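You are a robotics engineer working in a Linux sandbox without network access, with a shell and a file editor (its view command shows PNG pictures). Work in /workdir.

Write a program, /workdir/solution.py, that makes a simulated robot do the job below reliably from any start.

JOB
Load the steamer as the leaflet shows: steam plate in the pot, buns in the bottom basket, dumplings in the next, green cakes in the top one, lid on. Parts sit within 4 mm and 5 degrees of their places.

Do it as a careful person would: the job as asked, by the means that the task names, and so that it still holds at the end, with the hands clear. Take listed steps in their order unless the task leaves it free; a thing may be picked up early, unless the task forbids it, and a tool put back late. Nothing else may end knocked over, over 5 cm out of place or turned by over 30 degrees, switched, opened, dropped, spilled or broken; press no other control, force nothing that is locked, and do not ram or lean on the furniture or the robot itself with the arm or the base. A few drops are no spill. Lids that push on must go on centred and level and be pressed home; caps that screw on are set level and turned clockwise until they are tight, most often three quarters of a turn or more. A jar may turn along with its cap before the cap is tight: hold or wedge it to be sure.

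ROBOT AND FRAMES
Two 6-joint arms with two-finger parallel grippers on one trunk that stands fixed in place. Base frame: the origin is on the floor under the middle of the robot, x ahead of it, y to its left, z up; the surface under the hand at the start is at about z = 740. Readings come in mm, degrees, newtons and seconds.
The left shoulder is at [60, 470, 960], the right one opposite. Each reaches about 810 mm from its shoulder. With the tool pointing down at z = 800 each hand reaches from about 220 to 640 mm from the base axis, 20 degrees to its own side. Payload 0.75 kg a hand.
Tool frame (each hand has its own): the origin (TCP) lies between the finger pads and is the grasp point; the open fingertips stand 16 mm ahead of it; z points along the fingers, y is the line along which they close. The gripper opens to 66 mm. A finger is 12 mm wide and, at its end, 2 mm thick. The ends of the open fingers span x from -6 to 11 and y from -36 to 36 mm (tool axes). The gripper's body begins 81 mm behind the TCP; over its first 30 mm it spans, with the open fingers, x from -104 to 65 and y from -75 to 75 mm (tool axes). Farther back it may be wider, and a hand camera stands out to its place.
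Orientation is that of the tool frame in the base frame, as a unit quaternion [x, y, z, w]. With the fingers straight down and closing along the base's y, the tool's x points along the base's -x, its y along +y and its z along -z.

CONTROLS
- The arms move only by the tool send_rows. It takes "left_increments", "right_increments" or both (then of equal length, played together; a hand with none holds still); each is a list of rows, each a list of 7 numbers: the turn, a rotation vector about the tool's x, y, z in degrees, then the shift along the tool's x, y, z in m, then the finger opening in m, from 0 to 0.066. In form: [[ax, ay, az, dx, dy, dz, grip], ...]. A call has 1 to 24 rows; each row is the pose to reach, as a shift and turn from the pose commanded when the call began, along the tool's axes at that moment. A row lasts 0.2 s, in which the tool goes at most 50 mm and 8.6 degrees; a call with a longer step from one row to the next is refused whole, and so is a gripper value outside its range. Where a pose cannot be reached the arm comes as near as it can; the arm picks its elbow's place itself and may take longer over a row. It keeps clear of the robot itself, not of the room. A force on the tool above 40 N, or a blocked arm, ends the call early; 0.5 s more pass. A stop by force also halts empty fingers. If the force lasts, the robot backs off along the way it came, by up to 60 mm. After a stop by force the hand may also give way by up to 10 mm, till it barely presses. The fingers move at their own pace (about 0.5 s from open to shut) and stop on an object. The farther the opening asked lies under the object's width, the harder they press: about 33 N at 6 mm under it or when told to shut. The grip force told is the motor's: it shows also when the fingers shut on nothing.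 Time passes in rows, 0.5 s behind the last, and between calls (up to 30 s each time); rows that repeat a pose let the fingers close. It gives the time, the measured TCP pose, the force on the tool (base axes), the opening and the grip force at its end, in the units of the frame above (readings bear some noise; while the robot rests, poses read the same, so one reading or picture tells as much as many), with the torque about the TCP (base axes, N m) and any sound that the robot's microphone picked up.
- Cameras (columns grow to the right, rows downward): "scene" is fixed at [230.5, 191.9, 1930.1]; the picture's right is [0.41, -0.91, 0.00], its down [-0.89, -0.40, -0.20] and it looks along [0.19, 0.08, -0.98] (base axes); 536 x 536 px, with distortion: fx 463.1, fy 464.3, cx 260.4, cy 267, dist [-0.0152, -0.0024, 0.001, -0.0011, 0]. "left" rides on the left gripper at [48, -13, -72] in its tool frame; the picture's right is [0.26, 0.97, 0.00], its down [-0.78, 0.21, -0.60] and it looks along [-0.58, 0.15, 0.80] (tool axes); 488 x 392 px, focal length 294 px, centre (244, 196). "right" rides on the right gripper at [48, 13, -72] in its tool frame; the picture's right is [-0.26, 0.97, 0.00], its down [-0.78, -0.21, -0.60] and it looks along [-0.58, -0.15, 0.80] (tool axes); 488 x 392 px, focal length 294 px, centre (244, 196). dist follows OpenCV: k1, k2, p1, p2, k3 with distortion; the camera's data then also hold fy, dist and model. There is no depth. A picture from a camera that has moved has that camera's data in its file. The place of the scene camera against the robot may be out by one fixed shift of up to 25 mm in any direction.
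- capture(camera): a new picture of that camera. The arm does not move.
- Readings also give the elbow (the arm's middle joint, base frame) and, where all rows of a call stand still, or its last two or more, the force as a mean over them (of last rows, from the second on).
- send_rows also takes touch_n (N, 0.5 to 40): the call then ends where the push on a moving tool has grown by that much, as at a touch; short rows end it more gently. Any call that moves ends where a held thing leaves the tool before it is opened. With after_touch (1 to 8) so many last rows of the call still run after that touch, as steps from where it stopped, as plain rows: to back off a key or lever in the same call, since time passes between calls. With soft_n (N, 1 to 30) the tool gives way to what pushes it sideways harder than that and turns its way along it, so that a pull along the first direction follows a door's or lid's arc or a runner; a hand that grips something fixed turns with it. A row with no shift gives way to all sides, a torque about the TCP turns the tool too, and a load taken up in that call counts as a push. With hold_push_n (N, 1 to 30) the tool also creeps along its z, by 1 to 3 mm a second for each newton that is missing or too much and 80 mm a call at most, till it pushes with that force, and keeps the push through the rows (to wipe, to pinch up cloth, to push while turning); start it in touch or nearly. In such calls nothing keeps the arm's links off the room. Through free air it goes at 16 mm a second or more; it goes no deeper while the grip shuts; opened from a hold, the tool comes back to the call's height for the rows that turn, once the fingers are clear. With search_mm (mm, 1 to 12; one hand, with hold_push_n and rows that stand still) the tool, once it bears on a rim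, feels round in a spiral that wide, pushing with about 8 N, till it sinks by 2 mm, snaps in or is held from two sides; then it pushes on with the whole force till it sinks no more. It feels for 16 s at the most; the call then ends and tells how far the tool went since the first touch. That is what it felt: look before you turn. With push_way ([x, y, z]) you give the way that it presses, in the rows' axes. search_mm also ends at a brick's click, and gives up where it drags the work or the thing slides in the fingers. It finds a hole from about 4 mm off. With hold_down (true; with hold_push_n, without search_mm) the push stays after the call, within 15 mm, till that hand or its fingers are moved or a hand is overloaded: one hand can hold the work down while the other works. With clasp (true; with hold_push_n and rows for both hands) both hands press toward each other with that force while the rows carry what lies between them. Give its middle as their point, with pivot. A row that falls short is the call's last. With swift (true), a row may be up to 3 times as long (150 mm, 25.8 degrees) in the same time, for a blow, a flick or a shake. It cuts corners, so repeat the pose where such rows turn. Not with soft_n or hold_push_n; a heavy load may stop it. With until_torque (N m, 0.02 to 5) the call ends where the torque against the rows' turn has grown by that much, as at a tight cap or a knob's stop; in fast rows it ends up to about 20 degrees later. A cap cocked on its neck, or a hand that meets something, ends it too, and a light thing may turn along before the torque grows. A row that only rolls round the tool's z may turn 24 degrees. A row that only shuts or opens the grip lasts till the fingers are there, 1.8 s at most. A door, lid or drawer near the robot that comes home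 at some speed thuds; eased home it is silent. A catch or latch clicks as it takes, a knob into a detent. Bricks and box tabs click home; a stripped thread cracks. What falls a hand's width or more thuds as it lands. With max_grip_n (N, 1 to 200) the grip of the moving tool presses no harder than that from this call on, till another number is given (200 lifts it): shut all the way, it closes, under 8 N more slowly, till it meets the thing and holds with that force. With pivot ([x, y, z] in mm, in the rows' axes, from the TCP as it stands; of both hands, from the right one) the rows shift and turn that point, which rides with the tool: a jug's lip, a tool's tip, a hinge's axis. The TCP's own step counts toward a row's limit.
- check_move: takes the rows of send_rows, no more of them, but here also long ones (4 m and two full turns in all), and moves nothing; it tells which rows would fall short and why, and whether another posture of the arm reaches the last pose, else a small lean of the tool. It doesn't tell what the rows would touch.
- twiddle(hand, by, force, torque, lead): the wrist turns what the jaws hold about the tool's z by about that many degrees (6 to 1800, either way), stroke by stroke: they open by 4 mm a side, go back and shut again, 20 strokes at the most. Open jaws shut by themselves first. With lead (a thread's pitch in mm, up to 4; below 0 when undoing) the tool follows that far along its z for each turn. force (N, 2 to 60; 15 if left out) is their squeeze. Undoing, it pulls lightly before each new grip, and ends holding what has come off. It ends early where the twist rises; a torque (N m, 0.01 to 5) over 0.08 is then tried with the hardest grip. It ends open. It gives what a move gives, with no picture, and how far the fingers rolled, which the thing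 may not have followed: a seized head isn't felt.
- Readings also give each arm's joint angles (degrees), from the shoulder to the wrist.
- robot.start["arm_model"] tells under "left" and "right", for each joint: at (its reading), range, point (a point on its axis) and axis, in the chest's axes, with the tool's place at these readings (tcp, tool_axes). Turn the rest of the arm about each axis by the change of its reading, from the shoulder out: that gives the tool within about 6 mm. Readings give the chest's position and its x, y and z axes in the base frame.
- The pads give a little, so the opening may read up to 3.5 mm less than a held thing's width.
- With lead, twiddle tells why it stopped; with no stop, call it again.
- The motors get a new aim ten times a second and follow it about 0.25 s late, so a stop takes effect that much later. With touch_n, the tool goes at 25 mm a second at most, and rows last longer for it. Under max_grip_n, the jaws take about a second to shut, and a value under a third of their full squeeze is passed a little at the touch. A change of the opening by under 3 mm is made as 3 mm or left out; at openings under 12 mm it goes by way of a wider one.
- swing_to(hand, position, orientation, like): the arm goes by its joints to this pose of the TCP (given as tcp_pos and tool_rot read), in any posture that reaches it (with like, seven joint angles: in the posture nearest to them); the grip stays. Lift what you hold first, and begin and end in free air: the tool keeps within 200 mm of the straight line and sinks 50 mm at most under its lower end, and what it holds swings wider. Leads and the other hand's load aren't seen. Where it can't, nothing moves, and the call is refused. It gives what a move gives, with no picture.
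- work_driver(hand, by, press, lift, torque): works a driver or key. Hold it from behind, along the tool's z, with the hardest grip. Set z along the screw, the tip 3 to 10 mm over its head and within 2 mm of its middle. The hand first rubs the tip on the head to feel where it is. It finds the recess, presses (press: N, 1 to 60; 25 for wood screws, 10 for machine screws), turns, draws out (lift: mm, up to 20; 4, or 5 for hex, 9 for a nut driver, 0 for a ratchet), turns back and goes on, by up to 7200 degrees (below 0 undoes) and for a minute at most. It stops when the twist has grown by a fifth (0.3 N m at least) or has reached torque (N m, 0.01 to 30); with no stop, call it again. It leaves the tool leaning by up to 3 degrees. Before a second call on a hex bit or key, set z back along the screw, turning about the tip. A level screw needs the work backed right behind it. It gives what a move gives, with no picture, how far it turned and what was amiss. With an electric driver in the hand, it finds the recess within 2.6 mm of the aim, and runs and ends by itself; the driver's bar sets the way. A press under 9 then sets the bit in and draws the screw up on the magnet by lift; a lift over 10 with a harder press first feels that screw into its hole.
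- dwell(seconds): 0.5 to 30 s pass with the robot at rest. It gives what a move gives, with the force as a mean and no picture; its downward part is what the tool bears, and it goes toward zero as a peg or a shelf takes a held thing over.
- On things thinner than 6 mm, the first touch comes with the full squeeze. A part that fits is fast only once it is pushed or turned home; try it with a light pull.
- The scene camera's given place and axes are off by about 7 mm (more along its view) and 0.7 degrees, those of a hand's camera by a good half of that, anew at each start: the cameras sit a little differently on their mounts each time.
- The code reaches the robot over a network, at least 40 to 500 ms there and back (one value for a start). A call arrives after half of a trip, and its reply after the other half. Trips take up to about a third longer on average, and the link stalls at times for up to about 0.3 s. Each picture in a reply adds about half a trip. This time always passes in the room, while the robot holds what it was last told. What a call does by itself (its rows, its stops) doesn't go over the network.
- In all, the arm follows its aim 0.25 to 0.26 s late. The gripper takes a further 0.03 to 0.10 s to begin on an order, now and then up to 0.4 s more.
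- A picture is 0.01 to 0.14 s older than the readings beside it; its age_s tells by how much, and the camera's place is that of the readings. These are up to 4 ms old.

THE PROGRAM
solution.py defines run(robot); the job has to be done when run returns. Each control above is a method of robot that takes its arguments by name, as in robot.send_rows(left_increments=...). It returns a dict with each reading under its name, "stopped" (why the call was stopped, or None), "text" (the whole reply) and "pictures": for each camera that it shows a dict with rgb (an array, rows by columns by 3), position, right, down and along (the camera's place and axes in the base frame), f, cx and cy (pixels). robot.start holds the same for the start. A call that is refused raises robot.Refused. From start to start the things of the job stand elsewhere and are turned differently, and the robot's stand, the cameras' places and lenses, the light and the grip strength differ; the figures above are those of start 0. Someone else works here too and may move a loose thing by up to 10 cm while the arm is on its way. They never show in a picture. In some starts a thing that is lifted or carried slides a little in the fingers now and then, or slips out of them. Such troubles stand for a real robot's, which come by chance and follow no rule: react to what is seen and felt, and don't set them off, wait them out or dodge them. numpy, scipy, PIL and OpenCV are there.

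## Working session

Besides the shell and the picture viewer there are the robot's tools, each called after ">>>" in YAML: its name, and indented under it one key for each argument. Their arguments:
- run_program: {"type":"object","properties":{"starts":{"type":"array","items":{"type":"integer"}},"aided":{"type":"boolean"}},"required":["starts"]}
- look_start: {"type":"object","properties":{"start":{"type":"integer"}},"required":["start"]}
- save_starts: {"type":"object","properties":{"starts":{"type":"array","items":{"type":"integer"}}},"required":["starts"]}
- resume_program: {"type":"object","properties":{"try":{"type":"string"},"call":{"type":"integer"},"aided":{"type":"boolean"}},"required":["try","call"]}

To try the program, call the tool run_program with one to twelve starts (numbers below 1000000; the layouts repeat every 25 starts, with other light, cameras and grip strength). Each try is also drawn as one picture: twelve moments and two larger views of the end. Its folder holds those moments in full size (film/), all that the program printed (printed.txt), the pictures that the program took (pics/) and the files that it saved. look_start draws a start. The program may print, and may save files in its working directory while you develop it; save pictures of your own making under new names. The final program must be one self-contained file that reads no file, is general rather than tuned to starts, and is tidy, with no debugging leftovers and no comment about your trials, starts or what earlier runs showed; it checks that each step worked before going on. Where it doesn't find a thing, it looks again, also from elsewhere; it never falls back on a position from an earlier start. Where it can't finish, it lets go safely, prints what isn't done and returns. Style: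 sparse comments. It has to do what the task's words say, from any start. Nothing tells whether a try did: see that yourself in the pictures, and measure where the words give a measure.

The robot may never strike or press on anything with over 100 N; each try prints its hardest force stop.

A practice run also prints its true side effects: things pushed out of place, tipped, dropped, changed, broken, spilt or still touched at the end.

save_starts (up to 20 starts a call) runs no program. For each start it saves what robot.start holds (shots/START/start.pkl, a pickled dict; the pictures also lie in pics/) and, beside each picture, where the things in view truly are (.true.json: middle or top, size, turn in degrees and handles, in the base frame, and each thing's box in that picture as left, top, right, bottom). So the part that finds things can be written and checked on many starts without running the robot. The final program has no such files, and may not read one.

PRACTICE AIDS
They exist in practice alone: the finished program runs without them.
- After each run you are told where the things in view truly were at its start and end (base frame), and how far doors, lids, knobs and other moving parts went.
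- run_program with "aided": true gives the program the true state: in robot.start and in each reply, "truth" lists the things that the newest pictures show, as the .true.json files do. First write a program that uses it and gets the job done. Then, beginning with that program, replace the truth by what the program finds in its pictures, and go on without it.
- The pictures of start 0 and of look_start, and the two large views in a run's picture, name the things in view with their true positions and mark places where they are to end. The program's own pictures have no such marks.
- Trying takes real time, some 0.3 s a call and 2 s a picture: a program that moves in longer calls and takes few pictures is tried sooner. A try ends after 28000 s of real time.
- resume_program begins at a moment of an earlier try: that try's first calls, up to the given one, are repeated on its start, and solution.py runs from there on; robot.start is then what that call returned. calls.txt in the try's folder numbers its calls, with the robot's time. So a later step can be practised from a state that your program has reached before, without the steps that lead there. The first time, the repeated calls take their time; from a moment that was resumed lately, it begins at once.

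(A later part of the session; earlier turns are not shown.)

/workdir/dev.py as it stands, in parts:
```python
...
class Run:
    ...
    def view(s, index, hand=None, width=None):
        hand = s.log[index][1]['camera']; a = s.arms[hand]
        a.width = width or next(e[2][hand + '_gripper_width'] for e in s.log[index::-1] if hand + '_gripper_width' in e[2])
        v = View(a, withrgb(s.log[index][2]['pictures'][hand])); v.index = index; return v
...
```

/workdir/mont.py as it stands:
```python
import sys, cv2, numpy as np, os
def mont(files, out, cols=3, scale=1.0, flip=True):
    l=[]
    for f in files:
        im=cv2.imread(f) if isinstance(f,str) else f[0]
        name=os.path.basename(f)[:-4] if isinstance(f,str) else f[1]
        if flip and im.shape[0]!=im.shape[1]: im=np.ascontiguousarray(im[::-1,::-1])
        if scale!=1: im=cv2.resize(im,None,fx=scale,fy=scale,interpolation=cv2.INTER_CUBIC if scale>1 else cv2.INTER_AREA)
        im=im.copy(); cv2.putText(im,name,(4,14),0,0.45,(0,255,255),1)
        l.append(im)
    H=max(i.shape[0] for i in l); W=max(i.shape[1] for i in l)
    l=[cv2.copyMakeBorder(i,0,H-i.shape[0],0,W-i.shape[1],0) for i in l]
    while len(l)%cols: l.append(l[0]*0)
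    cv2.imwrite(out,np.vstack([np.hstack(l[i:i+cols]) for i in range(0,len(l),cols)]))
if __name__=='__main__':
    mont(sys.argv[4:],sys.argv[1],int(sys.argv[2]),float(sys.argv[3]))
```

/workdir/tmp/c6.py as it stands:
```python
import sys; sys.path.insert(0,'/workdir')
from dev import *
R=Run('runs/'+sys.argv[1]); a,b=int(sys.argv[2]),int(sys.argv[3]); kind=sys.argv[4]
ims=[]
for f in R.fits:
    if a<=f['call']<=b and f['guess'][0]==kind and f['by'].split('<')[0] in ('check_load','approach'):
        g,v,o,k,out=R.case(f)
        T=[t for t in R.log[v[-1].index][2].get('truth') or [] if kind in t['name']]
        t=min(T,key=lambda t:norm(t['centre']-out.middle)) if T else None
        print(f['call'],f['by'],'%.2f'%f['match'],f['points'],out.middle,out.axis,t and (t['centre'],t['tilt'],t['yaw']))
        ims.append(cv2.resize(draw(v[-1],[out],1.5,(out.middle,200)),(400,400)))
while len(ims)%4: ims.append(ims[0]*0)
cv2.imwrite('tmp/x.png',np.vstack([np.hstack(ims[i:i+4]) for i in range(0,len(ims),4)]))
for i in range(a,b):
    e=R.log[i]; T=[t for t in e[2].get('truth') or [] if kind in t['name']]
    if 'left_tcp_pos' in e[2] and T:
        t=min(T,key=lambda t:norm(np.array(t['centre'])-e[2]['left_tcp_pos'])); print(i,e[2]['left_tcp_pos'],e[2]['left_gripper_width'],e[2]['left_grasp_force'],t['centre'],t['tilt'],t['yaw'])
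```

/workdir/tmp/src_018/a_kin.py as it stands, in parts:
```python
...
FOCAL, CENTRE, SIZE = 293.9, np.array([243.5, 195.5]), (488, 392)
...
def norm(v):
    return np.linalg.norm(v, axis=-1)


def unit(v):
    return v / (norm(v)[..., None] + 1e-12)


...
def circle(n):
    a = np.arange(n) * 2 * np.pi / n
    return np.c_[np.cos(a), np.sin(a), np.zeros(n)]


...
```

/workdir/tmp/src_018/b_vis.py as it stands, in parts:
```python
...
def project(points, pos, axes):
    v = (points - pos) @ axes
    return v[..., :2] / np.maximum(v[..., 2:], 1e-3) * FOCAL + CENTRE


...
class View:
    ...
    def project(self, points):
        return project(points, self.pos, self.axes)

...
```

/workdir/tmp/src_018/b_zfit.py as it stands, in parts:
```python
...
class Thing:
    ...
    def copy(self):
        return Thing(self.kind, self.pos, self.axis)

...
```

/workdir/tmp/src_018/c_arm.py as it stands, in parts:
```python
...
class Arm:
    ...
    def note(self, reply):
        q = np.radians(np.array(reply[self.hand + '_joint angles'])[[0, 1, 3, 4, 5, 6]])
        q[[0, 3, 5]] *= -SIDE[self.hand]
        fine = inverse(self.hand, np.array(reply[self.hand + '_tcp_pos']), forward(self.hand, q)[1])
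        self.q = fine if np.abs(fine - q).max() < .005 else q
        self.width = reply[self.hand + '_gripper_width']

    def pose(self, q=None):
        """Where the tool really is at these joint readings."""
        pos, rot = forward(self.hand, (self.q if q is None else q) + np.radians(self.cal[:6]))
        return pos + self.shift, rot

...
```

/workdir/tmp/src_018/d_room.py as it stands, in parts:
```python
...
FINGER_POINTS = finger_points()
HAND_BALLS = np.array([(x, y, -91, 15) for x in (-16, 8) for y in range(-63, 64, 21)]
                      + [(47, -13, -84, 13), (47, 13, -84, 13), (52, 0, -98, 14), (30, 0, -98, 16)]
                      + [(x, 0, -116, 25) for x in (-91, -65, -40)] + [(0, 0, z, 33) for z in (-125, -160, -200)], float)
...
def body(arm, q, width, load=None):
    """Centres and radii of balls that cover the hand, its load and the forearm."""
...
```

>>> run_program:
  starts: [9,12,19,21,28,36,41,47,49,29]
  aided: true

```text
start 9: the program ran to its end; ended at 1714 s after 730 calls; force stops 0; side effects: none; picture: runs/018_start9/film.png
truly, at the start (base frame, mm): steamer pot middle [515.0, 250.0, 788.0], turned -30.0 degrees; steam plate middle [597.0, -173.0, 751.0], turned 168.0 degrees; bamboo steamer basket middle [556.0, 471.0, 766.0], turned -92.0 degrees; frozen white bun middle [284.0, 271.0, 764.0], turned -90.0 degrees; frozen white bun middle [362.0, 271.0, 764.0], turned -53.0 degrees; frozen white bun middle [286.0, 183.0, 764.0], turned -10.0 degrees; frozen white bun middle [362.0, 192.0, 764.0], turned 21.0 degrees; bamboo steamer basket middle [472.0, 708.0, 766.0], turned -73.0 degrees; frozen yellow dumpling middle [284.0, 121.0, 764.0], turned -90.0 degrees; frozen yellow dumpling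 middle [362.0, 121.0, 764.0], turned -53.0 degrees; frozen yellow dumpling middle [372.0, -11.0, 764.0], turned -148.0 degrees; frozen yellow dumpling middle [316.0, -277.0, 756.0], turned 127.0 degrees; frozen yellow dumpling middle [350.0, 62.0, 764.0], turned 101.0 degrees; bamboo steamer basket middle [325.0, 445.0, 766.0], turned -40.0 degrees; frozen green rice cake middle [381.0, -303.0, 750.0], turned 92.0 degrees; frozen green rice cake middle [237.0, -25.0, 755.0], turned -72.0 degrees
truly, at the end (base frame, mm): steamer pot middle [515.0, 250.0, 788.0], turned -30.0 degrees; bamboo steamer basket middle [514.0, 250.0, 856.0], turned -30.0 degrees; bamboo steamer basket middle [514.0, 250.0, 946.0], turned 149.0 degrees; bamboo steamer basket middle [515.0, 249.0, 901.0], turned -31.0 degrees; bamboo steamer lid middle [515.0, 250.0, 988.0], turned -74.0 degrees
trying again: the dumpling had been moved
the steamer is loaded
calls 731 real 2111 cpu 180

start 12: the program ran to its end; ended at 1552 s after 721 calls; force stops 0; side effects: none; picture: runs/018_start12/film.png
truly, at the start (base frame, mm): steamer pot middle [515.0, 250.0, 788.0], turned -30.0 degrees; steam plate middle [582.0, -225.0, 751.0], turned 110.0 degrees; bamboo steamer basket middle [541.0, 463.0, 766.0], turned -89.0 degrees; frozen white bun middle [284.0, 271.0, 764.0], turned -90.0 degrees; frozen white bun middle [362.0, 271.0, 764.0], turned -53.0 degrees; frozen white bun middle [252.0, 194.0, 764.0], turned 113.0 degrees; frozen white bun middle [362.0, 192.0, 764.0], turned 21.0 degrees; bamboo steamer basket middle [537.0, 690.0, 766.0], turned 14.0 degrees; frozen yellow dumpling middle [284.0, 121.0, 764.0], turned -90.0 degrees; frozen yellow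 dumpling middle [362.0, 121.0, 764.0], turned -53.0 degrees; frozen yellow dumpling middle [236.0, 35.0, 761.0], turned 12.0 degrees; frozen yellow dumpling middle [327.0, -170.0, 764.0], turned 49.0 degrees; frozen yellow dumpling middle [358.0, -103.0, 764.0], turned 175.0 degrees; bamboo steamer basket middle [325.0, 445.0, 766.0], turned -40.0 degrees; frozen green rice cake middle [362.0, -291.0, 750.0], turned 126.0 degrees; frozen green rice cake middle [408.0, -178.0, 756.0], turned 28.0 degrees
truly, at the end (base frame, mm): steamer pot middle [515.0, 250.0, 788.0], turned -30.0 degrees; bamboo steamer basket middle [515.0, 250.0, 856.0], turned -31.0 degrees; bamboo steamer basket middle [514.0, 251.0, 946.0], turned -31.0 degrees; bamboo steamer basket middle [514.0, 250.0, 901.0], turned -31.0 degrees; bamboo steamer lid middle [516.0, 250.0, 988.0], turned -84.0 degrees
trying again: the cake slipped out of the fingers
the steamer is loaded
calls 722 real 1918 cpu 161

start 19: the program ran to its end; ended at 1503 s after 706 calls; force stops 0; side effects: none; picture: runs/018_start19/film.png
truly, at the start (base frame, mm): steamer pot middle [515.0, 200.0, 788.0], turned -30.0 degrees; steam plate middle [624.0, -256.0, 751.0], turned -166.0 degrees; bamboo steamer basket middle [520.0, 405.0, 766.0], turned -90.0 degrees; frozen white bun middle [284.0, 221.0, 764.0], turned -90.0 degrees; frozen white bun middle [362.0, 221.0, 764.0], turned -53.0 degrees; frozen white bun middle [251.0, 141.0, 764.0], turned -155.0 degrees; frozen white bun middle [362.0, 142.0, 764.0], turned 21.0 degrees; bamboo steamer basket middle [387.0, 654.0, 766.0], turned -52.0 degrees; frozen yellow dumpling middle [284.0, 71.0, 764.0], turned -90.0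 degrees; frozen yellow dumpling middle [343.0, 49.0, 764.0], turned -71.0 degrees; frozen yellow dumpling middle [269.0, -34.0, 764.0], turned -23.0 degrees; frozen yellow dumpling middle [411.0, -217.0, 761.0], turned 75.0 degrees; frozen yellow dumpling middle [379.0, -92.0, 764.0], turned -80.0 degrees; bamboo steamer basket middle [325.0, 395.0, 766.0], turned -40.0 degrees; frozen green rice cake middle [391.0, -31.0, 758.0], turned -116.0 degrees; frozen green rice cake middle [470.0, -282.0, 750.0], turned -156.0 degrees
truly, at the end (base frame, mm): steamer pot middle [515.0, 200.0, 788.0], turned -30.0 degrees; bamboo steamer basket middle [513.0, 199.0, 856.0], turned -30.0 degrees; bamboo steamer basket middle [513.0, 199.0, 946.0], turned -30.0 degrees; bamboo steamer basket middle [513.0, 200.0, 901.0], turned -31.0 degrees; bamboo steamer lid middle [514.0, 199.0, 988.0], turned -52.0 degrees
the steamer is loaded
calls 707 real 1892 cpu 160

start 21: the program ran to its end; ended at 1875 s after 767 calls; force stops 0; side effects: none; picture: runs/018_start21/film.png
truly, at the start (base frame, mm): steamer pot middle [515.0, 200.0, 788.0], turned -30.0 degrees; steam plate middle [550.0, -188.0, 751.0], turned -89.0 degrees; bamboo steamer basket middle [520.0, 405.0, 766.0], turned -90.0 degrees; frozen white bun middle [284.0, 221.0, 764.0], turned -90.0 degrees; frozen white bun middle [362.0, 221.0, 764.0], turned -53.0 degrees; frozen white bun middle [284.0, 142.0, 764.0], turned -16.0 degrees; frozen white bun middle [362.0, 142.0, 764.0], turned 21.0 degrees; bamboo steamer basket middle [465.0, 700.0, 766.0], turned 174.0 degrees; frozen yellow dumpling middle [284.0, 71.0, 764.0], turned -90.0 degrees; frozen yellow dumpling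 middle [251.0, 18.0, 764.0], turned 0.0 degrees; frozen yellow dumpling middle [325.0, -36.0, 764.0], turned -51.0 degrees; frozen yellow dumpling middle [271.0, -124.0, 764.0], turned 56.0 degrees; frozen yellow dumpling middle [258.0, -57.0, 764.0], turned -90.0 degrees; bamboo steamer basket middle [325.0, 395.0, 766.0], turned -40.0 degrees; frozen green rice cake middle [296.0, -244.0, 758.0], turned -93.0 degrees; frozen green rice cake middle [467.0, -328.0, 750.0], turned -14.0 degrees
truly, at the end (base frame, mm): steamer pot middle [515.0, 200.0, 788.0], turned -30.0 degrees; bamboo steamer basket middle [514.0, 201.0, 856.0], turned -30.0 degrees; bamboo steamer basket middle [516.0, 199.0, 946.0], turned 150.0 degrees; bamboo steamer basket middle [514.0, 200.0, 901.0], turned -31.0 degrees; bamboo steamer lid middle [515.0, 199.0, 988.0], turned -80.0 degrees
the steamer is loaded
calls 768 real 2219 cpu 176

start 28: the program ran to its end; ended at 2273 s after 908 calls; force stops 0; side effects: none; picture: runs/018_start28/film.png
truly, at the start (base frame, mm): steamer pot middle [615.0, 150.0, 788.0], turned -30.0 degrees; steam plate middle [608.0, -253.0, 751.0], turned 174.0 degrees; bamboo steamer basket middle [656.0, 379.0, 766.0], turned 174.0 degrees; frozen white bun middle [366.0, 165.0, 764.0], turned -89.0 degrees; frozen white bun middle [444.0, 166.0, 764.0], turned -52.0 degrees; frozen white bun middle [367.0, 86.0, 764.0], turned -15.0 degrees; frozen white bun middle [445.0, 87.0, 764.0], turned 22.0 degrees; bamboo steamer basket middle [467.0, 607.0, 766.0], turned 2.0 degrees; frozen yellow dumpling middle [369.0, 15.0, 764.0], turned -89.0 degrees; frozen yellow dumpling middle [447.0, 16.0, 764.0], turned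 -52.0 degrees; frozen yellow dumpling middle [382.0, -42.0, 764.0], turned -75.0 degrees; frozen yellow dumpling middle [447.0, -87.0, 764.0], turned -4.0 degrees; frozen yellow dumpling middle [363.0, -284.0, 764.0], turned 4.0 degrees; bamboo steamer basket middle [425.0, 345.0, 766.0], turned -40.0 degrees; frozen green rice cake middle [427.0, -392.0, 750.0], turned 50.0 degrees; frozen green rice cake middle [464.0, -247.0, 758.0], turned 27.0 degrees
truly, at the end (base frame, mm): steamer pot middle [576.0, 174.0, 788.0], turned -28.0 degrees; bamboo steamer basket middle [576.0, 175.0, 856.0], turned 151.0 degrees; bamboo steamer basket middle [575.0, 175.0, 946.0], turned -29.0 degrees; bamboo steamer basket middle [575.0, 174.0, 901.0], turned -29.0 degrees; bamboo steamer lid middle [575.0, 175.0, 988.0], turned -14.0 degrees
trying again: the cake had been moved
the steamer is loaded
calls 909 real 2636 cpu 179

start 36: the program ran to its end; ended at 1588 s after 698 calls; force stops 0; side effects: none; picture: runs/018_start36/film.png
truly, at the start (base frame, mm): steamer pot middle [565.0, 250.0, 788.0], turned -30.0 degrees; steam plate middle [633.0, -165.0, 751.0], turned 174.0 degrees; bamboo steamer basket middle [570.0, 455.0, 766.0], turned -90.0 degrees; frozen white bun middle [274.0, 278.0, 761.0], turned 38.0 degrees; frozen white bun middle [402.0, 277.0, 764.0], turned -51.0 degrees; frozen white bun middle [327.0, 195.0, 764.0], turned -14.0 degrees; frozen white bun middle [405.0, 198.0, 764.0], turned 23.0 degrees; bamboo steamer basket middle [544.0, 650.0, 766.0], turned -84.0 degrees; frozen yellow dumpling middle [330.0, 124.0, 764.0], turned -88.0 degrees; frozen yellow dumpling middle [408.0, 127.0, 764.0],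 turned -51.0 degrees; frozen yellow dumpling middle [333.0, 53.0, 764.0], turned -14.0 degrees; frozen yellow dumpling middle [454.0, -182.0, 764.0], turned 10.0 degrees; frozen yellow dumpling middle [310.0, -12.0, 764.0], turned -150.0 degrees; bamboo steamer basket middle [375.0, 445.0, 766.0], turned -40.0 degrees; frozen green rice cake middle [413.0, -15.0, 758.0], turned -88.0 degrees; frozen green rice cake middle [278.0, -90.0, 750.0], turned 143.0 degrees
truly, at the end (base frame, mm): steamer pot middle [565.0, 250.0, 788.0], turned -30.0 degrees; bamboo steamer basket middle [565.0, 250.0, 856.0], turned -32.0 degrees; bamboo steamer basket middle [563.0, 250.0, 946.0], turned 151.0 degrees; bamboo steamer basket middle [564.0, 250.0, 901.0], turned -31.0 degrees; bamboo steamer lid middle [565.0, 250.0, 988.0], turned -78.0 degrees
the steamer is loaded
calls 699 real 1952 cpu 164

start 41: the program ran to its end; ended at 2302 s after 1019 calls; force stops 0; side effects: none; picture: runs/018_start41/film.png
truly, at the start (base frame, mm): steamer pot middle [565.0, 100.0, 788.0], turned -30.0 degrees; steam plate middle [659.0, -308.0, 751.0], turned 22.0 degrees; bamboo steamer basket middle [628.0, 335.0, 766.0], turned -86.0 degrees; frozen white bun middle [326.0, 127.0, 764.0], turned 135.0 degrees; frozen white bun middle [412.0, 121.0, 764.0], turned -53.0 degrees; frozen white bun middle [284.0, 34.0, 761.0], turned 1.0 degrees; frozen white bun middle [412.0, 42.0, 764.0], turned 21.0 degrees; bamboo steamer basket middle [618.0, 591.0, 766.0], turned 20.0 degrees; frozen yellow dumpling middle [316.0, -27.0, 764.0], turned -51.0 degrees; frozen yellow dumpling middle [412.0, -29.0, 764.0], turned -53.0 degrees; frozen yellow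 dumpling middle [334.0, -100.0, 764.0], turned -16.0 degrees; frozen yellow dumpling middle [412.0, -100.0, 764.0], turned 21.0 degrees; frozen yellow dumpling middle [334.0, -171.0, 764.0], turned 58.0 degrees; bamboo steamer basket middle [401.0, 332.0, 766.0], turned -46.0 degrees; frozen green rice cake middle [330.0, -426.0, 750.0], turned -17.0 degrees; frozen green rice cake middle [494.0, -259.0, 750.0], turned 62.0 degrees
truly, at the end (base frame, mm): steamer pot middle [539.0, 135.0, 788.0], turned -35.0 degrees; bamboo steamer basket middle [539.0, 134.0, 856.0], turned -37.0 degrees; bamboo steamer basket middle [537.0, 136.0, 946.0], turned -35.0 degrees; bamboo steamer basket middle [538.0, 134.0, 901.0], turned -37.0 degrees; bamboo steamer lid middle [538.0, 134.0, 988.0], turned -55.0 degrees
trying again: the bun slipped out of the fingers
trying again: the dumpling slipped out of the fingers
trying again: the dumpling had been moved
the steamer is loaded
calls 1020 real 2816 cpu 243

start 47: the program ran to its end; ended at 2517 s after 966 calls; force stops 0; side effects: none; picture: runs/018_start47/film.png
truly, at the start (base frame, mm): steamer pot middle [515.0, 150.0, 788.0], turned -30.0 degrees; steam plate middle [656.0, -244.0, 751.0], turned -178.0 degrees; bamboo steamer basket middle [542.0, 363.0, 766.0], turned -88.0 degrees; frozen white bun middle [284.0, 171.0, 764.0], turned -90.0 degrees; frozen white bun middle [362.0, 171.0, 764.0], turned -53.0 degrees; frozen white bun middle [284.0, 92.0, 764.0], turned -16.0 degrees; frozen white bun middle [362.0, 92.0, 764.0], turned 21.0 degrees; bamboo steamer basket middle [429.0, 609.0, 766.0], turned -35.0 degrees; frozen yellow dumpling middle [284.0, 21.0, 764.0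], turned -90.0 degrees; frozen yellow dumpling middle [362.0, 21.0, 764.0], turned -53.0 degrees; frozen yellow dumpling middle [300.0, -31.0, 764.0], turned -91.0 degrees; frozen yellow dumpling middle [362.0, -50.0, 764.0], turned 21.0 degrees; frozen yellow dumpling middle [284.0, -121.0, 764.0], turned 58.0 degrees; bamboo steamer basket middle [325.0, 345.0, 766.0], turned -40.0 degrees; frozen green rice cake middle [409.0, -185.0, 755.0], turned -82.0 degrees; frozen green rice cake middle [329.0, -355.0, 750.0], turned 170.0 degrees
truly, at the end (base frame, mm): steamer pot middle [515.0, 150.0, 788.0], turned -30.0 degrees; bamboo steamer basket middle [515.0, 149.0, 856.0], turned -30.0 degrees; frozen white bun middle [526.0, 110.0, 860.0], turned 125.0 degrees; frozen white bun middle [554.0, 160.0, 860.0], turned -27.0 degrees; frozen white bun middle [475.0, 139.0, 860.0], turned 114.0 degrees; frozen white bun middle [504.0, 189.0, 860.0], turned 61.0 degrees; bamboo steamer basket middle [429.0, 609.0, 766.0], turned -35.0 degrees; frozen yellow dumpling middle [532.0, 109.0, 905.0], turned -54.0 degrees; frozen yellow dumpling middle [559.0, 153.0, 905.0], turned -85.0 degrees; frozen yellow dumpling middle [481.0, 121.0, 905.0], turned -74.0 degrees; frozen yellow dumpling middle [364.0, -53.0, 764.0], turned 21.0 degrees; frozen yellow dumpling middle [523.0, 193.0, 905.0], turned 20.0 degrees; bamboo steamer basket middle [514.0, 149.0, 901.0], turned -31.0 degrees; frozen green rice cake middle [410.0, -187.0, 755.0], turned -78.0 degrees; frozen green rice cake middle [329.0, -355.0, 750.0], turned 170.0 degrees; frozen green rice cake middle [323.0, -264.0, 758.0], turned 63.0 degrees
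trying again: the dumpling slipped out of the fingers
trying again: something is in the way of the dumpling
trying again: something is in the way of the dumpling
trying again: something is in the way of the dumpling
trying again: the dumpling slipped out of the fingers
trying again: the dumpling had been moved
trying again: the dumpling had been moved
trying again: the dumpling cannot be put down as it is held
trying again: something is in the way of the dumpling
trying again: the dumpling had been moved
trying again: the dumpling had been moved
trying again: the dumpling had been moved
trying again: the dumpling had been moved
trying again: the dumpling had been moved
trying again: the dumpling had been moved
trying again: the grasp missed the dumpling
trying again: the dumpling does not keep still
trying again: the dumpling had been moved
trying again: the dumpling had been moved
stopped: the dumplings could not be laid in their places
not done: dumplings, top basket, cakes, lid
calls 967 real 3235 cpu 502

start 49: the program ran to its end; ended at 1661 s after 699 calls; force stops 0; side effects: none; picture: runs/018_start49/film.png
truly, at the start (base frame, mm): steamer pot middle [565.0, 200.0, 788.0], turned -30.0 degrees; steam plate middle [652.0, -216.0, 751.0], turned -42.0 degrees; bamboo steamer basket middle [570.0, 405.0, 766.0], turned -90.0 degrees; frozen white bun middle [334.0, 221.0, 764.0], turned -90.0 degrees; frozen white bun middle [412.0, 221.0, 764.0], turned -53.0 degrees; frozen white bun middle [288.0, 133.0, 762.0], turned 25.0 degrees; frozen white bun middle [412.0, 142.0, 764.0], turned 21.0 degrees; bamboo steamer basket middle [557.0, 685.0, 766.0], turned 68.0 degrees; frozen yellow dumpling middle [286.0, 57.0, 761.0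], turned -72.0 degrees; frozen yellow dumpling middle [466.0, 24.0, 762.0], turned 90.0 degrees; frozen yellow dumpling middle [359.0, 4.0, 764.0], turned 179.0 degrees; frozen yellow dumpling middle [405.0, -50.0, 764.0], turned 14.0 degrees; frozen yellow dumpling middle [334.0, -71.0, 764.0], turned 58.0 degrees; bamboo steamer basket middle [375.0, 395.0, 766.0], turned -40.0 degrees; frozen green rice cake middle [505.0, -227.0, 750.0], turned -146.0 degrees; frozen green rice cake middle [361.0, -348.0, 750.0], turned 12.0 degrees
truly, at the end (base frame, mm): steamer pot middle [565.0, 200.0, 788.0], turned -30.0 degrees; bamboo steamer basket middle [565.0, 198.0, 856.0], turned -32.0 degrees; bamboo steamer basket middle [563.0, 201.0, 946.0], turned -30.0 degrees; bamboo steamer basket middle [563.0, 200.0, 901.0], turned -32.0 degrees; bamboo steamer lid middle [566.0, 199.0, 990.0], turned -90.0 degrees
the steamer is loaded
calls 700 real 2028 cpu 142

start 29: the program ran to its end; ended at 1842 s after 861 calls; force stops 0; side effects: none; picture: runs/018_start29/film.png
truly, at the start (base frame, mm): steamer pot middle [565.0, 200.0, 788.0], turned -30.0 degrees; steam plate middle [635.0, -263.0, 751.0], turned -104.0 degrees; bamboo steamer basket middle [595.0, 433.0, 766.0], turned -87.0 degrees; frozen white bun middle [334.0, 221.0, 764.0], turned -90.0 degrees; frozen white bun middle [412.0, 221.0, 764.0], turned -53.0 degrees; frozen white bun middle [334.0, 142.0, 764.0], turned -16.0 degrees; frozen white bun middle [412.0, 142.0, 764.0], turned 21.0 degrees; bamboo steamer basket middle [575.0, 668.0, 766.0], turned -128.0 degrees; frozen yellow dumpling middle [318.0, 76.0, 764.0], turned -20.0 degrees; frozen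 yellow dumpling middle [412.0, 71.0, 764.0], turned -53.0 degrees; frozen yellow dumpling middle [349.0, -33.0, 764.0], turned 110.0 degrees; frozen yellow dumpling middle [412.0, 0.0, 764.0], turned 21.0 degrees; frozen yellow dumpling middle [344.0, -105.0, 764.0], turned -160.0 degrees; bamboo steamer basket middle [375.0, 395.0, 766.0], turned -40.0 degrees; frozen green rice cake middle [421.0, -80.0, 758.0], turned 75.0 degrees; frozen green rice cake middle [342.0, -183.0, 758.0], turned -40.0 degrees
truly, at the end (base frame, mm): steamer pot middle [565.0, 200.0, 788.0], turned -30.0 degrees; bamboo steamer basket middle [565.0, 200.0, 856.0], turned -31.0 degrees; bamboo steamer basket middle [563.0, 200.0, 946.0], turned 150.0 degrees; bamboo steamer basket middle [563.0, 200.0, 901.0], turned -31.0 degrees; bamboo steamer lid middle [564.0, 199.0, 988.0], turned -46.0 degrees
the steamer is loaded
calls 862 real 2234 cpu 182
```

```bash
cd /workdir; python3 tmp/ev3.py runs/018_start*; grep -v '   follow\|   route\|  plan\|lean\|  lies\|SEATED\|  wall' runs/018_start47/notes.txt | awk '$1>=400 && $1<=660' | grep -v 'refit dumpling \[5[0-9][0-9]\|refit dumpling \[48\|refit cake\|  basket' | cut -c1-140
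```

```text
018_start12  | bun n4 meas 2.6 B 2.4 P 2.6 | dum n5 meas 2.3 B 2.4 P 3.1 | cak n4 meas 2.1 B 1.4 P 2.7
018_start19  | bun n4 meas 1.7 B 1.6 P 1.6 | dum n5 meas 2.6 B 1.4 P 2.8 | cak n3 meas 1.8 B 1.3 P 1.9
018_start21  | bun n4 meas 2.4 B 2.9 P 2.3 | dum n5 meas 2.7 B 2.4 P 3.1 | cak n2 meas 2.2 B 1.4 P 1.5
018_start28  | bun n4 meas 2.0 B 2.3 P 2.1 | dum n5 meas 2.3 B 2.9 P 2.7 | cak n3 meas 2.0 B 2.4 P 1.6
018_start29  | bun n4 meas 2.4 B 2.4 P 2.0 | dum n5 meas 2.1 B 2.2 P 3.6 | cak n2 meas 1.7 B 1.4 P 2.8
018_start36  | bun n4 meas 1.5 B 1.8 P 2.6 | dum n5 meas 2.2 B 2.2 P 2.4 | cak n2 meas 2.0 B 3.3 P 1.9
018_start41  | bun n4 meas 2.2 B 1.9 P 3.2 | dum n5 meas 2.3 B 2.4 P 3.9 | cak n2 meas 2.7 B 2.1 P 4.3
018_start47  | bun n4 meas 1.6 B 0.7 P 0.9 | dum n3 meas 2.2 B 1.2 P 1.6
018_start49  | bun n4 meas 2.2 B 2.1 P 2.9 | dum n5 meas 3.5 B 4.1 P 3.3 | cak n2 meas 2.6 B 1.9 P 4.1
018_start9   | bun n4 meas 2.3 B 2.5 P 2.9 | dum n5 meas 2.5 B 2.6 P 2.7 | cak n2 meas 1.5 B 2.5 P 1.0
402 found [483.7  41.1 761. ] 178.63 0.75 96
409 examined [484.8  41.5 760.8] 178.94 0.58 144
413   refit dumpling [492.8 126.8 904.6] [-0.2  0.3  0.1] tilt 1.59 match 0.63 117
413   relay dumpling 0.00 0.00 inf None None []
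413   relay dumpling 10.00 0.00 inf None None []
413   relay dumpling 20.00 0.00 inf None None []
413   relay dumpling 20.00 10.00 inf None None []
413   relay dumpling 20.00 22.00 220361.50 left [294. 108. 770.] []
413   relay dumpling 90.00 0.00 24.15 right [294.  96. 748.] []
413 TRANSFER right dumpling [485.1  41.5 776. ] [294.  96. 748.] 90.00
418   refit lid [517.4 -54.7 762.9] [ 0.3  0.2 -0.2] tilt 0.20 match 0.80 121
421   refit lid [516.8 -54.2 763. ] [-0.6  0.6  0.1] tilt 0.40 match 0.71 192
425 grasped dumpling 35.10 [ 3.5  2.6 -3.7]
427   load [ 0.5 -0.8  0.8] axis [ 1.  -0.3  0.6] match 0.77 33 35.10
427   put 1.71
431   load [ 0.1 -0.2  1.1] axis [ 0.8 -0.2  0.4] match 0.46 33 34.70
433   load [ 0.4 -0.2  0.8] axis [ 1.7 -0.1  1. ] match 0.30 33 34.70
434   down [ 2.2 -0.1 19. ] 90.20
436 SEARCH dumpling [296.2  95.9 767. ]
442 found [282.3 107.7 768.4] 86.87 0.66 136
448 examined [282.5 106.9 767.7] 89.92 0.58 201
448   relay dumpling 0.00 0.00 19.66 left [294. 132. 748.] []
448 TRANSFER left dumpling [293.3  96.1 767.7] [294. 132. 748.] 0.00
451   refit dumpling [277.8 108.  764.9] [-4.8  1.1 -2.8] tilt 78.72 match 0.50 48
453   refit dumpling [280.2 106.9 765.2] [ 2.4 -1.1  0.3] tilt 86.35 match 0.44 97
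457 grasped dumpling 35.10 [ 1.4  0.4 -1.6]
459   load [-0.9 -0.1 -0.4] axis [ 1.1 -0.2 -3.2] match 0.30 32 35.10
459   put 116.68
462   load [-0.6  0.  -0.4] axis [ 1.3  0.3 -3.5] match 0.35 33 35.10
464   load [0.1 0.1 0.3] axis [-0.7  0.3  2.6] match 0.24 33 35.10
465   down [ 8.2 -8.6 22.2] 3.00
466 failed: something is in the way of the dumpling
471 SEARCH dumpling [281.9 107.3 748. ]
475 found [281.9 105.3 765.8] 89.42 0.64 96
481 examined [282.4 105.5 766.9] 88.18 0.56 184
485   refit dumpling [492.  126.6 905.1] [-0.1 -0.   0.2] tilt 1.06 match 0.65 119
485   relay dumpling 0.00 0.00 16.41 left [294. 132. 748.] []
485 TRANSFER left dumpling [292.3  93.9 766.4] [294. 132. 748.] 0.00
488   refit dumpling [281.9 105.3 765.8] [-0.4 -0.1 -1.1] tilt 89.83 match 0.57 48
492   refit dumpling [282.1 105.  766.1] [ 0.2 -0.4  0.4] tilt 97.50 match 0.53 96
497 grasped dumpling 34.90 [ 4.1 -0.7 -2.2]
499   load [ 0.  -0.1  0. ] axis [ 0.3 -0.1 -0.8] match 0.26 33 34.90
499   put 92.53
503   load [0.4 0.2 0.3] axis [-0.2  0.   0.7] match 0.29 31 34.90
505   load [0.3 0.4 0.1] axis [-0.2  0.1  0.5] match 0.31 32 34.90
506   down [ 3.8 -4.2 18.5] 3.67
507 failed: something is in the way of the dumpling
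513 SEARCH dumpling [284.2 104.1 748. ]
519 found [282.7 105.5 765. ] 89.94 0.67 102
525 examined [284.1 105.2 767. ] 88.68 0.58 184
529   refit dumpling [492.2 126.9 905.1] [-0.3 -0.1  0. ] tilt 0.82 match 0.62 120
529   relay dumpling 0.00 0.00 16.46 left [294. 132. 748.] []
529 TRANSFER left dumpling [294.1  93.7 766.6] [294. 132. 748.] 0.00
532   refit dumpling [281.9 106.3 765.1] [-2.1  1.1 -1.9] tilt 78.72 match 0.53 48
534   refit dumpling [282.9 105.4 764.6] [ 0.9 -0.9 -0.5] tilt 87.91 match 0.46 105
538 grasped dumpling 35.10 [ 1.3 -0.7 -0.6]
540   load [-1.  -0.3 -0.4] axis [ 2.  -0.4 -5.9] match 0.32 32 35.10
540   put 109.65
543   load [0.2 0.3 0.2] axis [-0.3  0.2  1.3] match 0.28 31 35.10
545   load [0.1 0.3 0.1] axis [-0.4  0.1  1.5] match 0.23 32 35.10
546   down [ 6.1 -5.7 20.9] 2.93
547 failed: something is in the way of the dumpling
552 SEARCH dumpling [284.9 106.1 748. ]
556 found [284.2 104.5 765.5] 89.96 0.69 102
562 examined [285.2 104.8 767. ] 88.29 0.53 184
566   refit dumpling [492.4 126.4 904.2] [ 0.1 -0.1 -0.3] tilt 0.68 match 0.67 118
566   relay dumpling 0.00 0.00 15.44 left [294. 132. 748.] []
566 TRANSFER left dumpling [295.1  93.2 766.6] [294. 132. 748.] 0.00
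569   refit dumpling [284.5 104.2 766. ] [-0.7 -0.6 -1. ] tilt 91.60 match 0.54 48
573   refit dumpling [284.8 103.8 766.6] [ 0.3 -0.4  0.6] tilt 98.23 match 0.52 96
578 grasped dumpling 34.70 [ 5.   0.1 -2.5]
579 failed: the dumpling slipped out of the fingers
581 SEARCH dumpling [282.9 104.7 748. ]
587 found [303.6 100.  767.1] 93.78 0.59 106
593 examined [303.5 100.2 767.4] 87.01 0.53 184
597   refit dumpling [492.2 126.7 904.7] [0.2 0.1 0. ] tilt 0.97 match 0.65 119
597   relay dumpling 0.00 0.00 14.15 left [294.  96. 748.] []
597 TRANSFER left dumpling [313.8  88.9 766.6] [294.  96. 748.] 0.00
600   refit dumpling [301.6 100.7 766.3] [-1.9  0.5 -1.1] tilt 79.34 match 0.47 48
602   refit dumpling [301.3 100.8 765.5] [-0.3  0.1 -0.8] tilt 81.14 match 0.35 116
602 SEARCH dumpling [311.1  89.  763.5]
608 found [302.9  99.8 766.5] 88.50 0.56 170
614 examined [303.4 100.9 768. ] 86.00 0.47 204
618 found [303.8 100.5 768.4] 88.45 0.58 306
624 examined [304.1 100.  767.6] 96.17 0.56 187
624 failed: the dumpling had been moved
628   refit dumpling [492.3 126.6 905. ] [ 0.2 -0.   0.3] tilt 0.25 match 0.63 136
628   relay dumpling 0.00 0.00 19.91 left [294. 132. 748.] []
628 TRANSFER left dumpling [314.3  88.8 769.3] [294. 132. 748.] 0.00
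631   refit dumpling [302.  101.3 766.8] [-2.1  1.3 -0.8] tilt 80.37 match 0.51 48
633   refit dumpling [301.7 101.4 765.3] [-0.3  0.1 -1.6] tilt 81.95 match 0.42 104
633 SEARCH dumpling [311.9  90.1 764.3]
637 found [303.  100.1 766.9] 89.24 0.67 96
643 examined [303.8 100.2 767.7] 88.86 0.58 184
643 failed: the dumpling had been moved
647   refit dumpling [492.1 126.7 904.7] [-0.4  0.  -0.2] tilt 1.21 match 0.66 118
647   relay dumpling 0.00 0.00 14.53 left [294. 132. 748.] []
647 TRANSFER left dumpling [314.3  89.1 767.4] [294. 132. 748.] 0.00
650   refit dumpling [302.3 100.6 766.9] [-1.5  0.5 -0.8] tilt 80.29 match 0.48 48
652   refit dumpling [303.5  99.9 766.5] [ 1.2 -0.8 -0.4] tilt 92.85 match 0.48 97
657 grasped dumpling 34.40 [1.4 0.5 0.6]
659   load [0.8 0.1 0.6] axis [-0.4 -0.1  2.1] match 0.25 31 34.40
659   put 3344.31
659 failed: the dumpling cannot be put down as it is held
```

```bash
cd /workdir && grep -v '   route' runs/018_start47/notes.txt | awk '$1>=448 && $1<=466' | cut -c1-140; python3 tmp/c6.py 018_start47 448 466 dumpling
```

```text
448 examined [282.5 106.9 767.7] 89.92 0.58 201
448   plan left dumpling grasp 16 yaw 310.00 cost 28.48 60.36
448   relay dumpling 0.00 0.00 19.66 left [294. 132. 748.] []
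448 TRANSFER left dumpling [293.3  96.1 767.7] [294. 132. 748.] 0.00
448   plan left dumpling grasp 24 yaw 150.00 cost 9.31 12.12
450    follow left 39 [-0.4 -1.5  2.1] [-0.  -0.2 -0.1 -0.3 -0.1 -0.1] 65.50 [ 0.1 -1.1 -0.2  0.1 -0.1  0. ]
451   refit dumpling [277.8 108.  764.9] [-4.8  1.1 -2.8] tilt 78.72 match 0.50 48
451   plan left dumpling grasp 26 yaw 120.00 cost 2.96 5.78
452    follow left 10 [ 0.4 -0.4 -0.8] [-0.   0.2 -0.1  0.3 -0.1 -0.2] 65.50 [ 0.1 -1.  -0.2  0.2 -0.1 -0.1]
453   refit dumpling [280.2 106.9 765.2] [ 2.4 -1.1  0.3] tilt 86.35 match 0.44 97
455    follow left 5 [ 0.9 -1.1  1.5] [-0.1 -0.1 -0.   0.7 -0.1 -0.5] 53.60 [ 0.  -1.1 -0.2  0.4 -0.1 -0.2]
457 grasped dumpling 35.10 [ 1.4  0.4 -1.6]
458    follow left 6 [ 0.4  0.5 -1.7] [ 0.   0.2  0.1  0.4 -0.2 -0.5] 35.10 [ 0.  -1.  -0.2  0.5 -0.2 -0.4]
459   load [-0.9 -0.1 -0.4] axis [ 1.1 -0.2 -3.2] match 0.30 32 35.10
459   put 116.68
461    follow left 24 [ 1.8 -3.7  6.2] [-0.2 -0.3 -0.2 -1.   0.7  0.4] 35.10 [-0.  -1.1 -0.2  0.3 -0.  -0.2]
462   load [-0.6  0.  -0.4] axis [ 1.3  0.3 -3.5] match 0.35 33 35.10
463    follow left 6 [ 4.6 -5.8 15.2] [-0.2 -1.5 -0.3 -1.1  1.3 -0.7] 35.10 [-0.1 -1.3 -0.3  0.1  0.2 -0.4]
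464   load [0.1 0.1 0.3] axis [-0.7  0.3  2.6] match 0.24 33 35.10
465    follow left 6 [ 9.3 -4.6 19.7] [ 0.2 -2.3 -0.1 -1.1  1.1  0. ] 35.10 [-0.1 -1.3 -0.3  0.1  0.2 -0.4]
465   down [ 8.2 -8.6 22.2] 3.00
466    follow left 5 [-0.4 -1.3 -1.8] [-0.1  0.6 -0.  -0.8  0.3  0.4] 35.10 [-0.1 -1.1 -0.3 -0.   0.3 -0.3]
466 failed: something is in the way of the dumpling
451 approach<take 0.51 48 [276.72 108.01 763.51] [-0.6   0.78  0.19] ([269.0, 105.0, 766.0], 91, 42.0)
453 approach<take 0.52 49 [281.05 107.49 764.5 ] [-0.7   0.72  0.05] ([269.0, 105.0, 766.0], 91, 42.0)
459 check_load<take 0.30 32 [279.87 107.98 813.62] [-0.71  0.7   0.12] ([267.0, 104.0, 813.0], 91, 40.0)
462 check_load<put 0.35 33 [295.86 128.34 820.25] [0.04 0.07 1.  ] ([286.0, 125.0, 820.0], 6, -166.0)
464 check_load<put 0.24 33 [300.7  124.74 782.91] [-0.04 -0.01  1.  ] ([291.0, 122.0, 784.0], 6, -165.0)
448 [279.9, 110.0, 847.4] 65.5 0.1 [269.0, 105.0, 766.0] 91 42.0
449 [298.2, 100.2, 854.7] 65.5 0.1 [269.0, 105.0, 766.0] 91 42.0
451 [259.0, 121.6, 812.6] 65.5 0.2 [269.0, 105.0, 766.0] 91 42.0
453 [259.7, 121.4, 812.9] 53.6 0.0 [269.0, 105.0, 766.0] 91 42.0
454 [273.1, 115.5, 771.9] 53.6 0.1 [269.0, 105.0, 766.0] 91 42.0
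455 [272.0, 115.6, 772.0] 35.1 5.6 [267.0, 104.0, 765.0] 91 40.0
456 [272.2, 115.3, 772.2] 35.1 5.3 [267.0, 104.0, 765.0] 91 40.0
457 [271.6, 115.3, 820.2] 35.1 5.1 [267.0, 104.0, 813.0] 91 40.0
459 [234.7, 155.7, 801.0] 35.1 4.9 [226.0, 152.0, 789.0] 43 146.0
460 [301.0, 133.3, 831.0] 35.1 5.5 [286.0, 125.0, 820.0] 6 -166.0
462 [306.4, 130.0, 794.4] 35.1 5.3 [291.0, 122.0, 784.0] 6 -165.0
464 [308.1, 129.5, 796.5] 35.1 5.6 [293.0, 122.0, 786.0] 5 -164.0
465 [298.9, 135.7, 823.0] 35.1 5.0 [284.0, 128.0, 812.0] 6 -165.0
```

View /workdir/tmp/x.png

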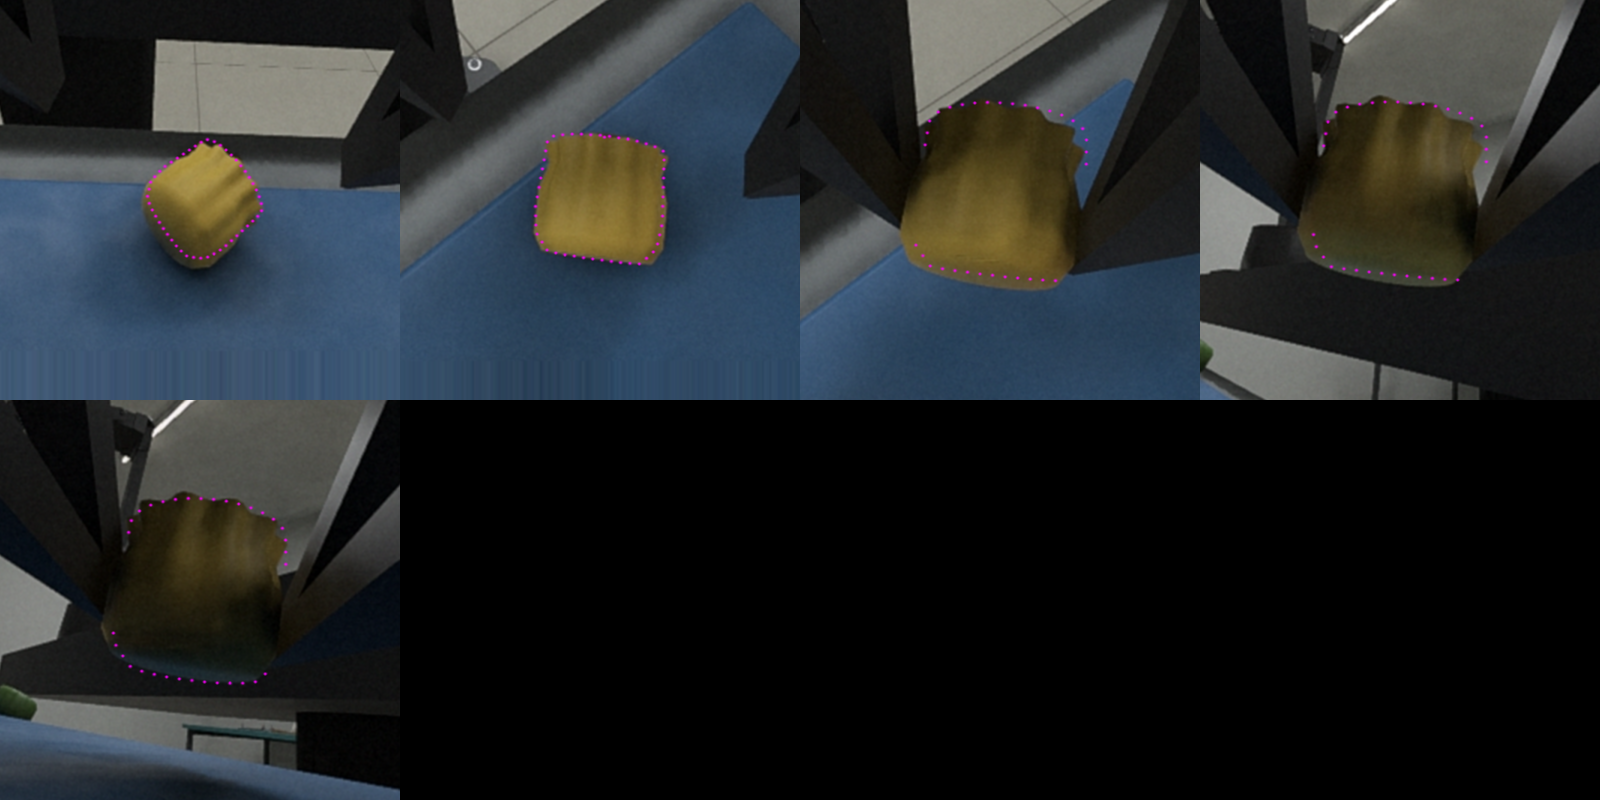

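```bash
cd /workdir && cat > tmp/c9.py <<'E'
import sys; sys.path.insert(0,'/workdir')
from dev import *
c=[]
for run in sorted(glob.glob('runs/018_*')):
    R=Run(run); L=R.arms['left']; Rr=R.arms['right']; last=None
    for i,e in enumerate(R.log):
        if 'left_tcp_pos' in e[2]: last=e[2]
        if e[0]=='capture' and i>75:
            h=e[1]['camera']; o=R.arms['left' if h=='right' else 'right']; o.note(last); p,r=o.pose(); pic=e[2]['pictures'][h]
            w=p+r@[48,0,-80]-pic['position']; d=norm(w)
            if unit(w)@pic['along']>.88: c.append((d*(1+3*(1-abs(unit(w)@r[:,1]))),d,run,i,o.q.copy(),o.width))
c.sort(key=lambda x:x[0]); ims=[]; used=set()
for _,d,run,i,q,w in c:
    if run in used: continue
    used.add(run); R=Run(run); v=R.view(i); o=R.arms['left' if v.arm.hand=='right' else 'right']; p,r=o.pose(q); print(run,i,d)
    k=6; im=cv2.resize(v.rgb[...,::-1],None,fx=k,fy=k,interpolation=cv2.INTER_CUBIC); im=(255*(im/255.)**.55).astype(np.uint8)
    for b in HAND_BALLS[14:]:
        x=p+r@b[:3]; px=(v.project(x[None])[0]+.5)*k; cv2.circle(im,tuple(px.astype(int)),int(k*FOCAL*b[3]/((x-v.pos)@v.axes[:,2])),(0,255,255),1)
    for b in ([48,13,-72],[48,-13,-72],[3,0,16]):
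        px=(v.project((p+r@b)[None])[0]+.5)*k; cv2.circle(im,tuple(px.astype(int)),3,(0,0,255),-1)
    cx=(v.project((p+r@[10,0,-70])[None])[0]+.5)*k
    ims.append(cv2.getRectSubPix(im,(700,700),tuple(map(float,cx)))[::-1,::-1])
    if len(ims)==2: break
cv2.imwrite('tmp/x.png',np.hstack(ims))
E
python3 tmp/c9.py; grep 'failed\|examined\|TRANSFER.*90.00' runs/018_start41/notes.txt | cut -c1-120
```

```text
runs/018_start41 371 678.5398297766337
runs/018_start47 234 696.3695909649402
310 failed: the bun slipped out of the fingers
322 examined [403.3  79.2 766.1] 143.05 0.64 144
360 examined [352.1 105.8 764.3] 10.19 0.74 144
555 failed: the dumpling slipped out of the fingers
570 examined [438.7 -66.4 765.6] 93.79 0.52 144
594 examined [439.5 -65.3 766.3] 90.06 0.58 156
594 failed: the dumpling had been moved
625 examined [359.2 -10.2 762.9] 1.08 0.68 204
```

View /workdir/tmp/x.png

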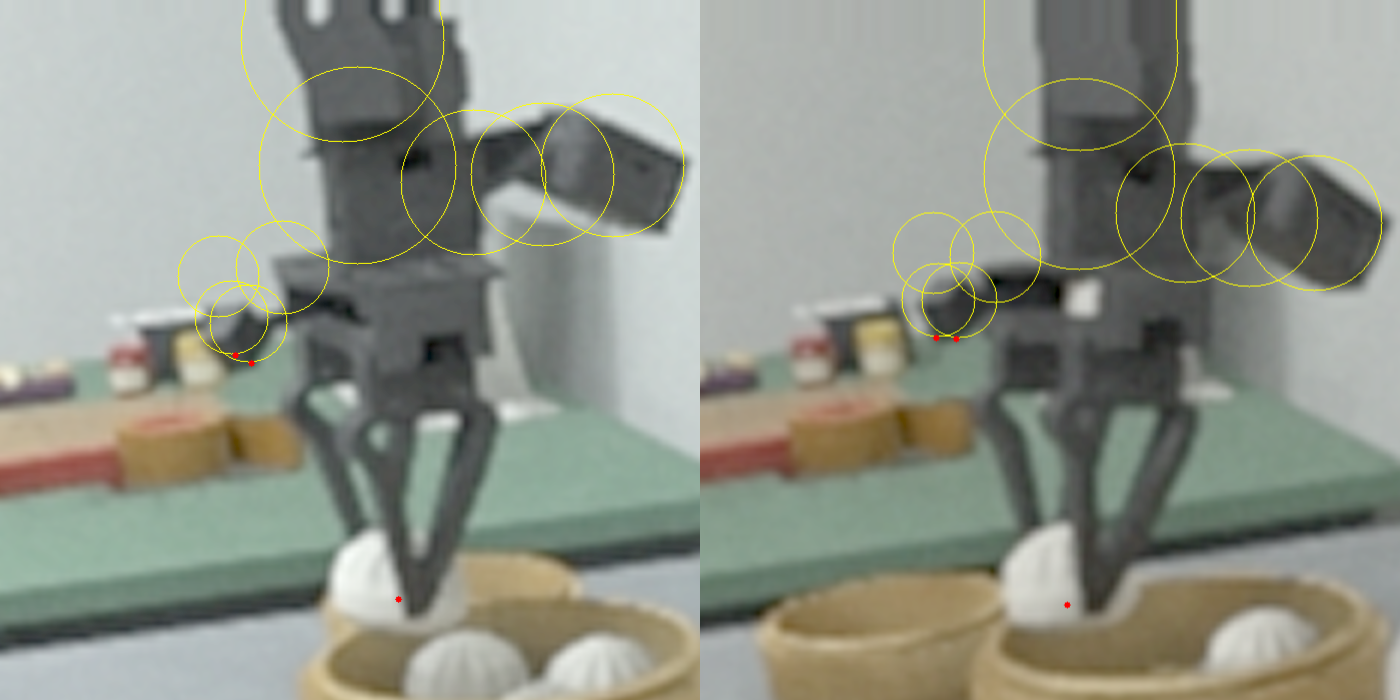

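```bash
cd /workdir && cat > tmp/c10.py <<'E'
import sys; sys.path.insert(0,'/workdir')
from dev import *
R=Run('runs/018_start47'); a=R.arms['left']
L=open('runs/018_start47/notes.txt').read().split('\n')
for l in L:
    if '  down' in l and int(l.split()[0])>400:
        c=int(l.split()[0]); h=[x for x in L if 'TRANSFER' in x and int(x.split()[0])<c][-1].split()[2]; a=R.arms[h]
        a.note(R.log[c-1][2]); p,r=a.pose(); pts,rad=body(a,a.q[None],35.); z=pts[0,:,2]-rad; i=np.argmin(z[len(FINGER_POINTS)*2:])+len(FINGER_POINTS)*2
        print(l[:40],h,'up in tool',r[2],'lean %.0f'%np.degrees(np.arccos(-r[2,2])),'lowest ball %.1f'%(z[i]-748),(pts[0,i]-p)@r,'corner %.1f'%((p+r@[65,0,-81])[2]-748),R.log[c-1][2][h+'_force'],(p+r@[65,0,-81])[:2])
print([l for l in L if ' board' in l])
E
python3 tmp/c10.py
```

```text
434   down [ 2.2 -0.1 19. ] 90.20 right up in tool [-0.87 -0.01 -0.49] lean 60 lowest ball 12.8 [ 47.  13. -84.] corner 8.8 [2.3, 2.1, -1.4] [365.54  23.49]
465   down [ 8.2 -8.6 22.2] 3.00 left up in tool [-0.95  0.17 -0.25] lean 75 lowest ball 2.1 [ 52.  -0. -98.] corner -0.6 [-3.1, 7.6, 25.8] [369.96 204.38]
506   down [ 3.8 -4.2 18.5] 3.67 left up in tool [-0.96 -0.07 -0.25] lean 75 lowest ball -4.7 [ 52.   0. -98.] corner -7.6 [-2.6, 3.9, 20.4] [344.17 223.69]
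546   down [ 6.1 -5.7 20.9] 2.93 left up in tool [-0.97  0.06 -0.22] lean 77 lowest ball -3.9 [ 52.   0. -98.] corner -6.3 [-1.6, 5.1, 23.6] [355.08 213.38]
695   down [ 3.9 -4.4 16.4] 1.64 left up in tool [-0.96  0.11 -0.28] lean 74 lowest ball -2.3 [ 52.  -0. -98.] corner -5.4 [-2.1, 7.1, 17.9] [358.46 216.17]
930   down [-0.3 15.3 -7.3] 1.13 left up in tool [-0.86  0.03 -0.52] lean 59 lowest ball 10.5 [ 47. -13. -84.] corner 6.9 [2.4, -10.1, 0.7] [249.     9.31]
964   down [-0.5 -0.1  2.3] 7.92 left up in tool [ 0.15  0.14 -0.98] lean 12 lowest ball 228.2 [-16. -63. -91.] corner 254.3 [-4.8, 2.9, -2.1] [523.03 250.78]
['69 board (array([336.25302124, -46.66235352]), array([[ 0.99997336, -0.00729908],']
```

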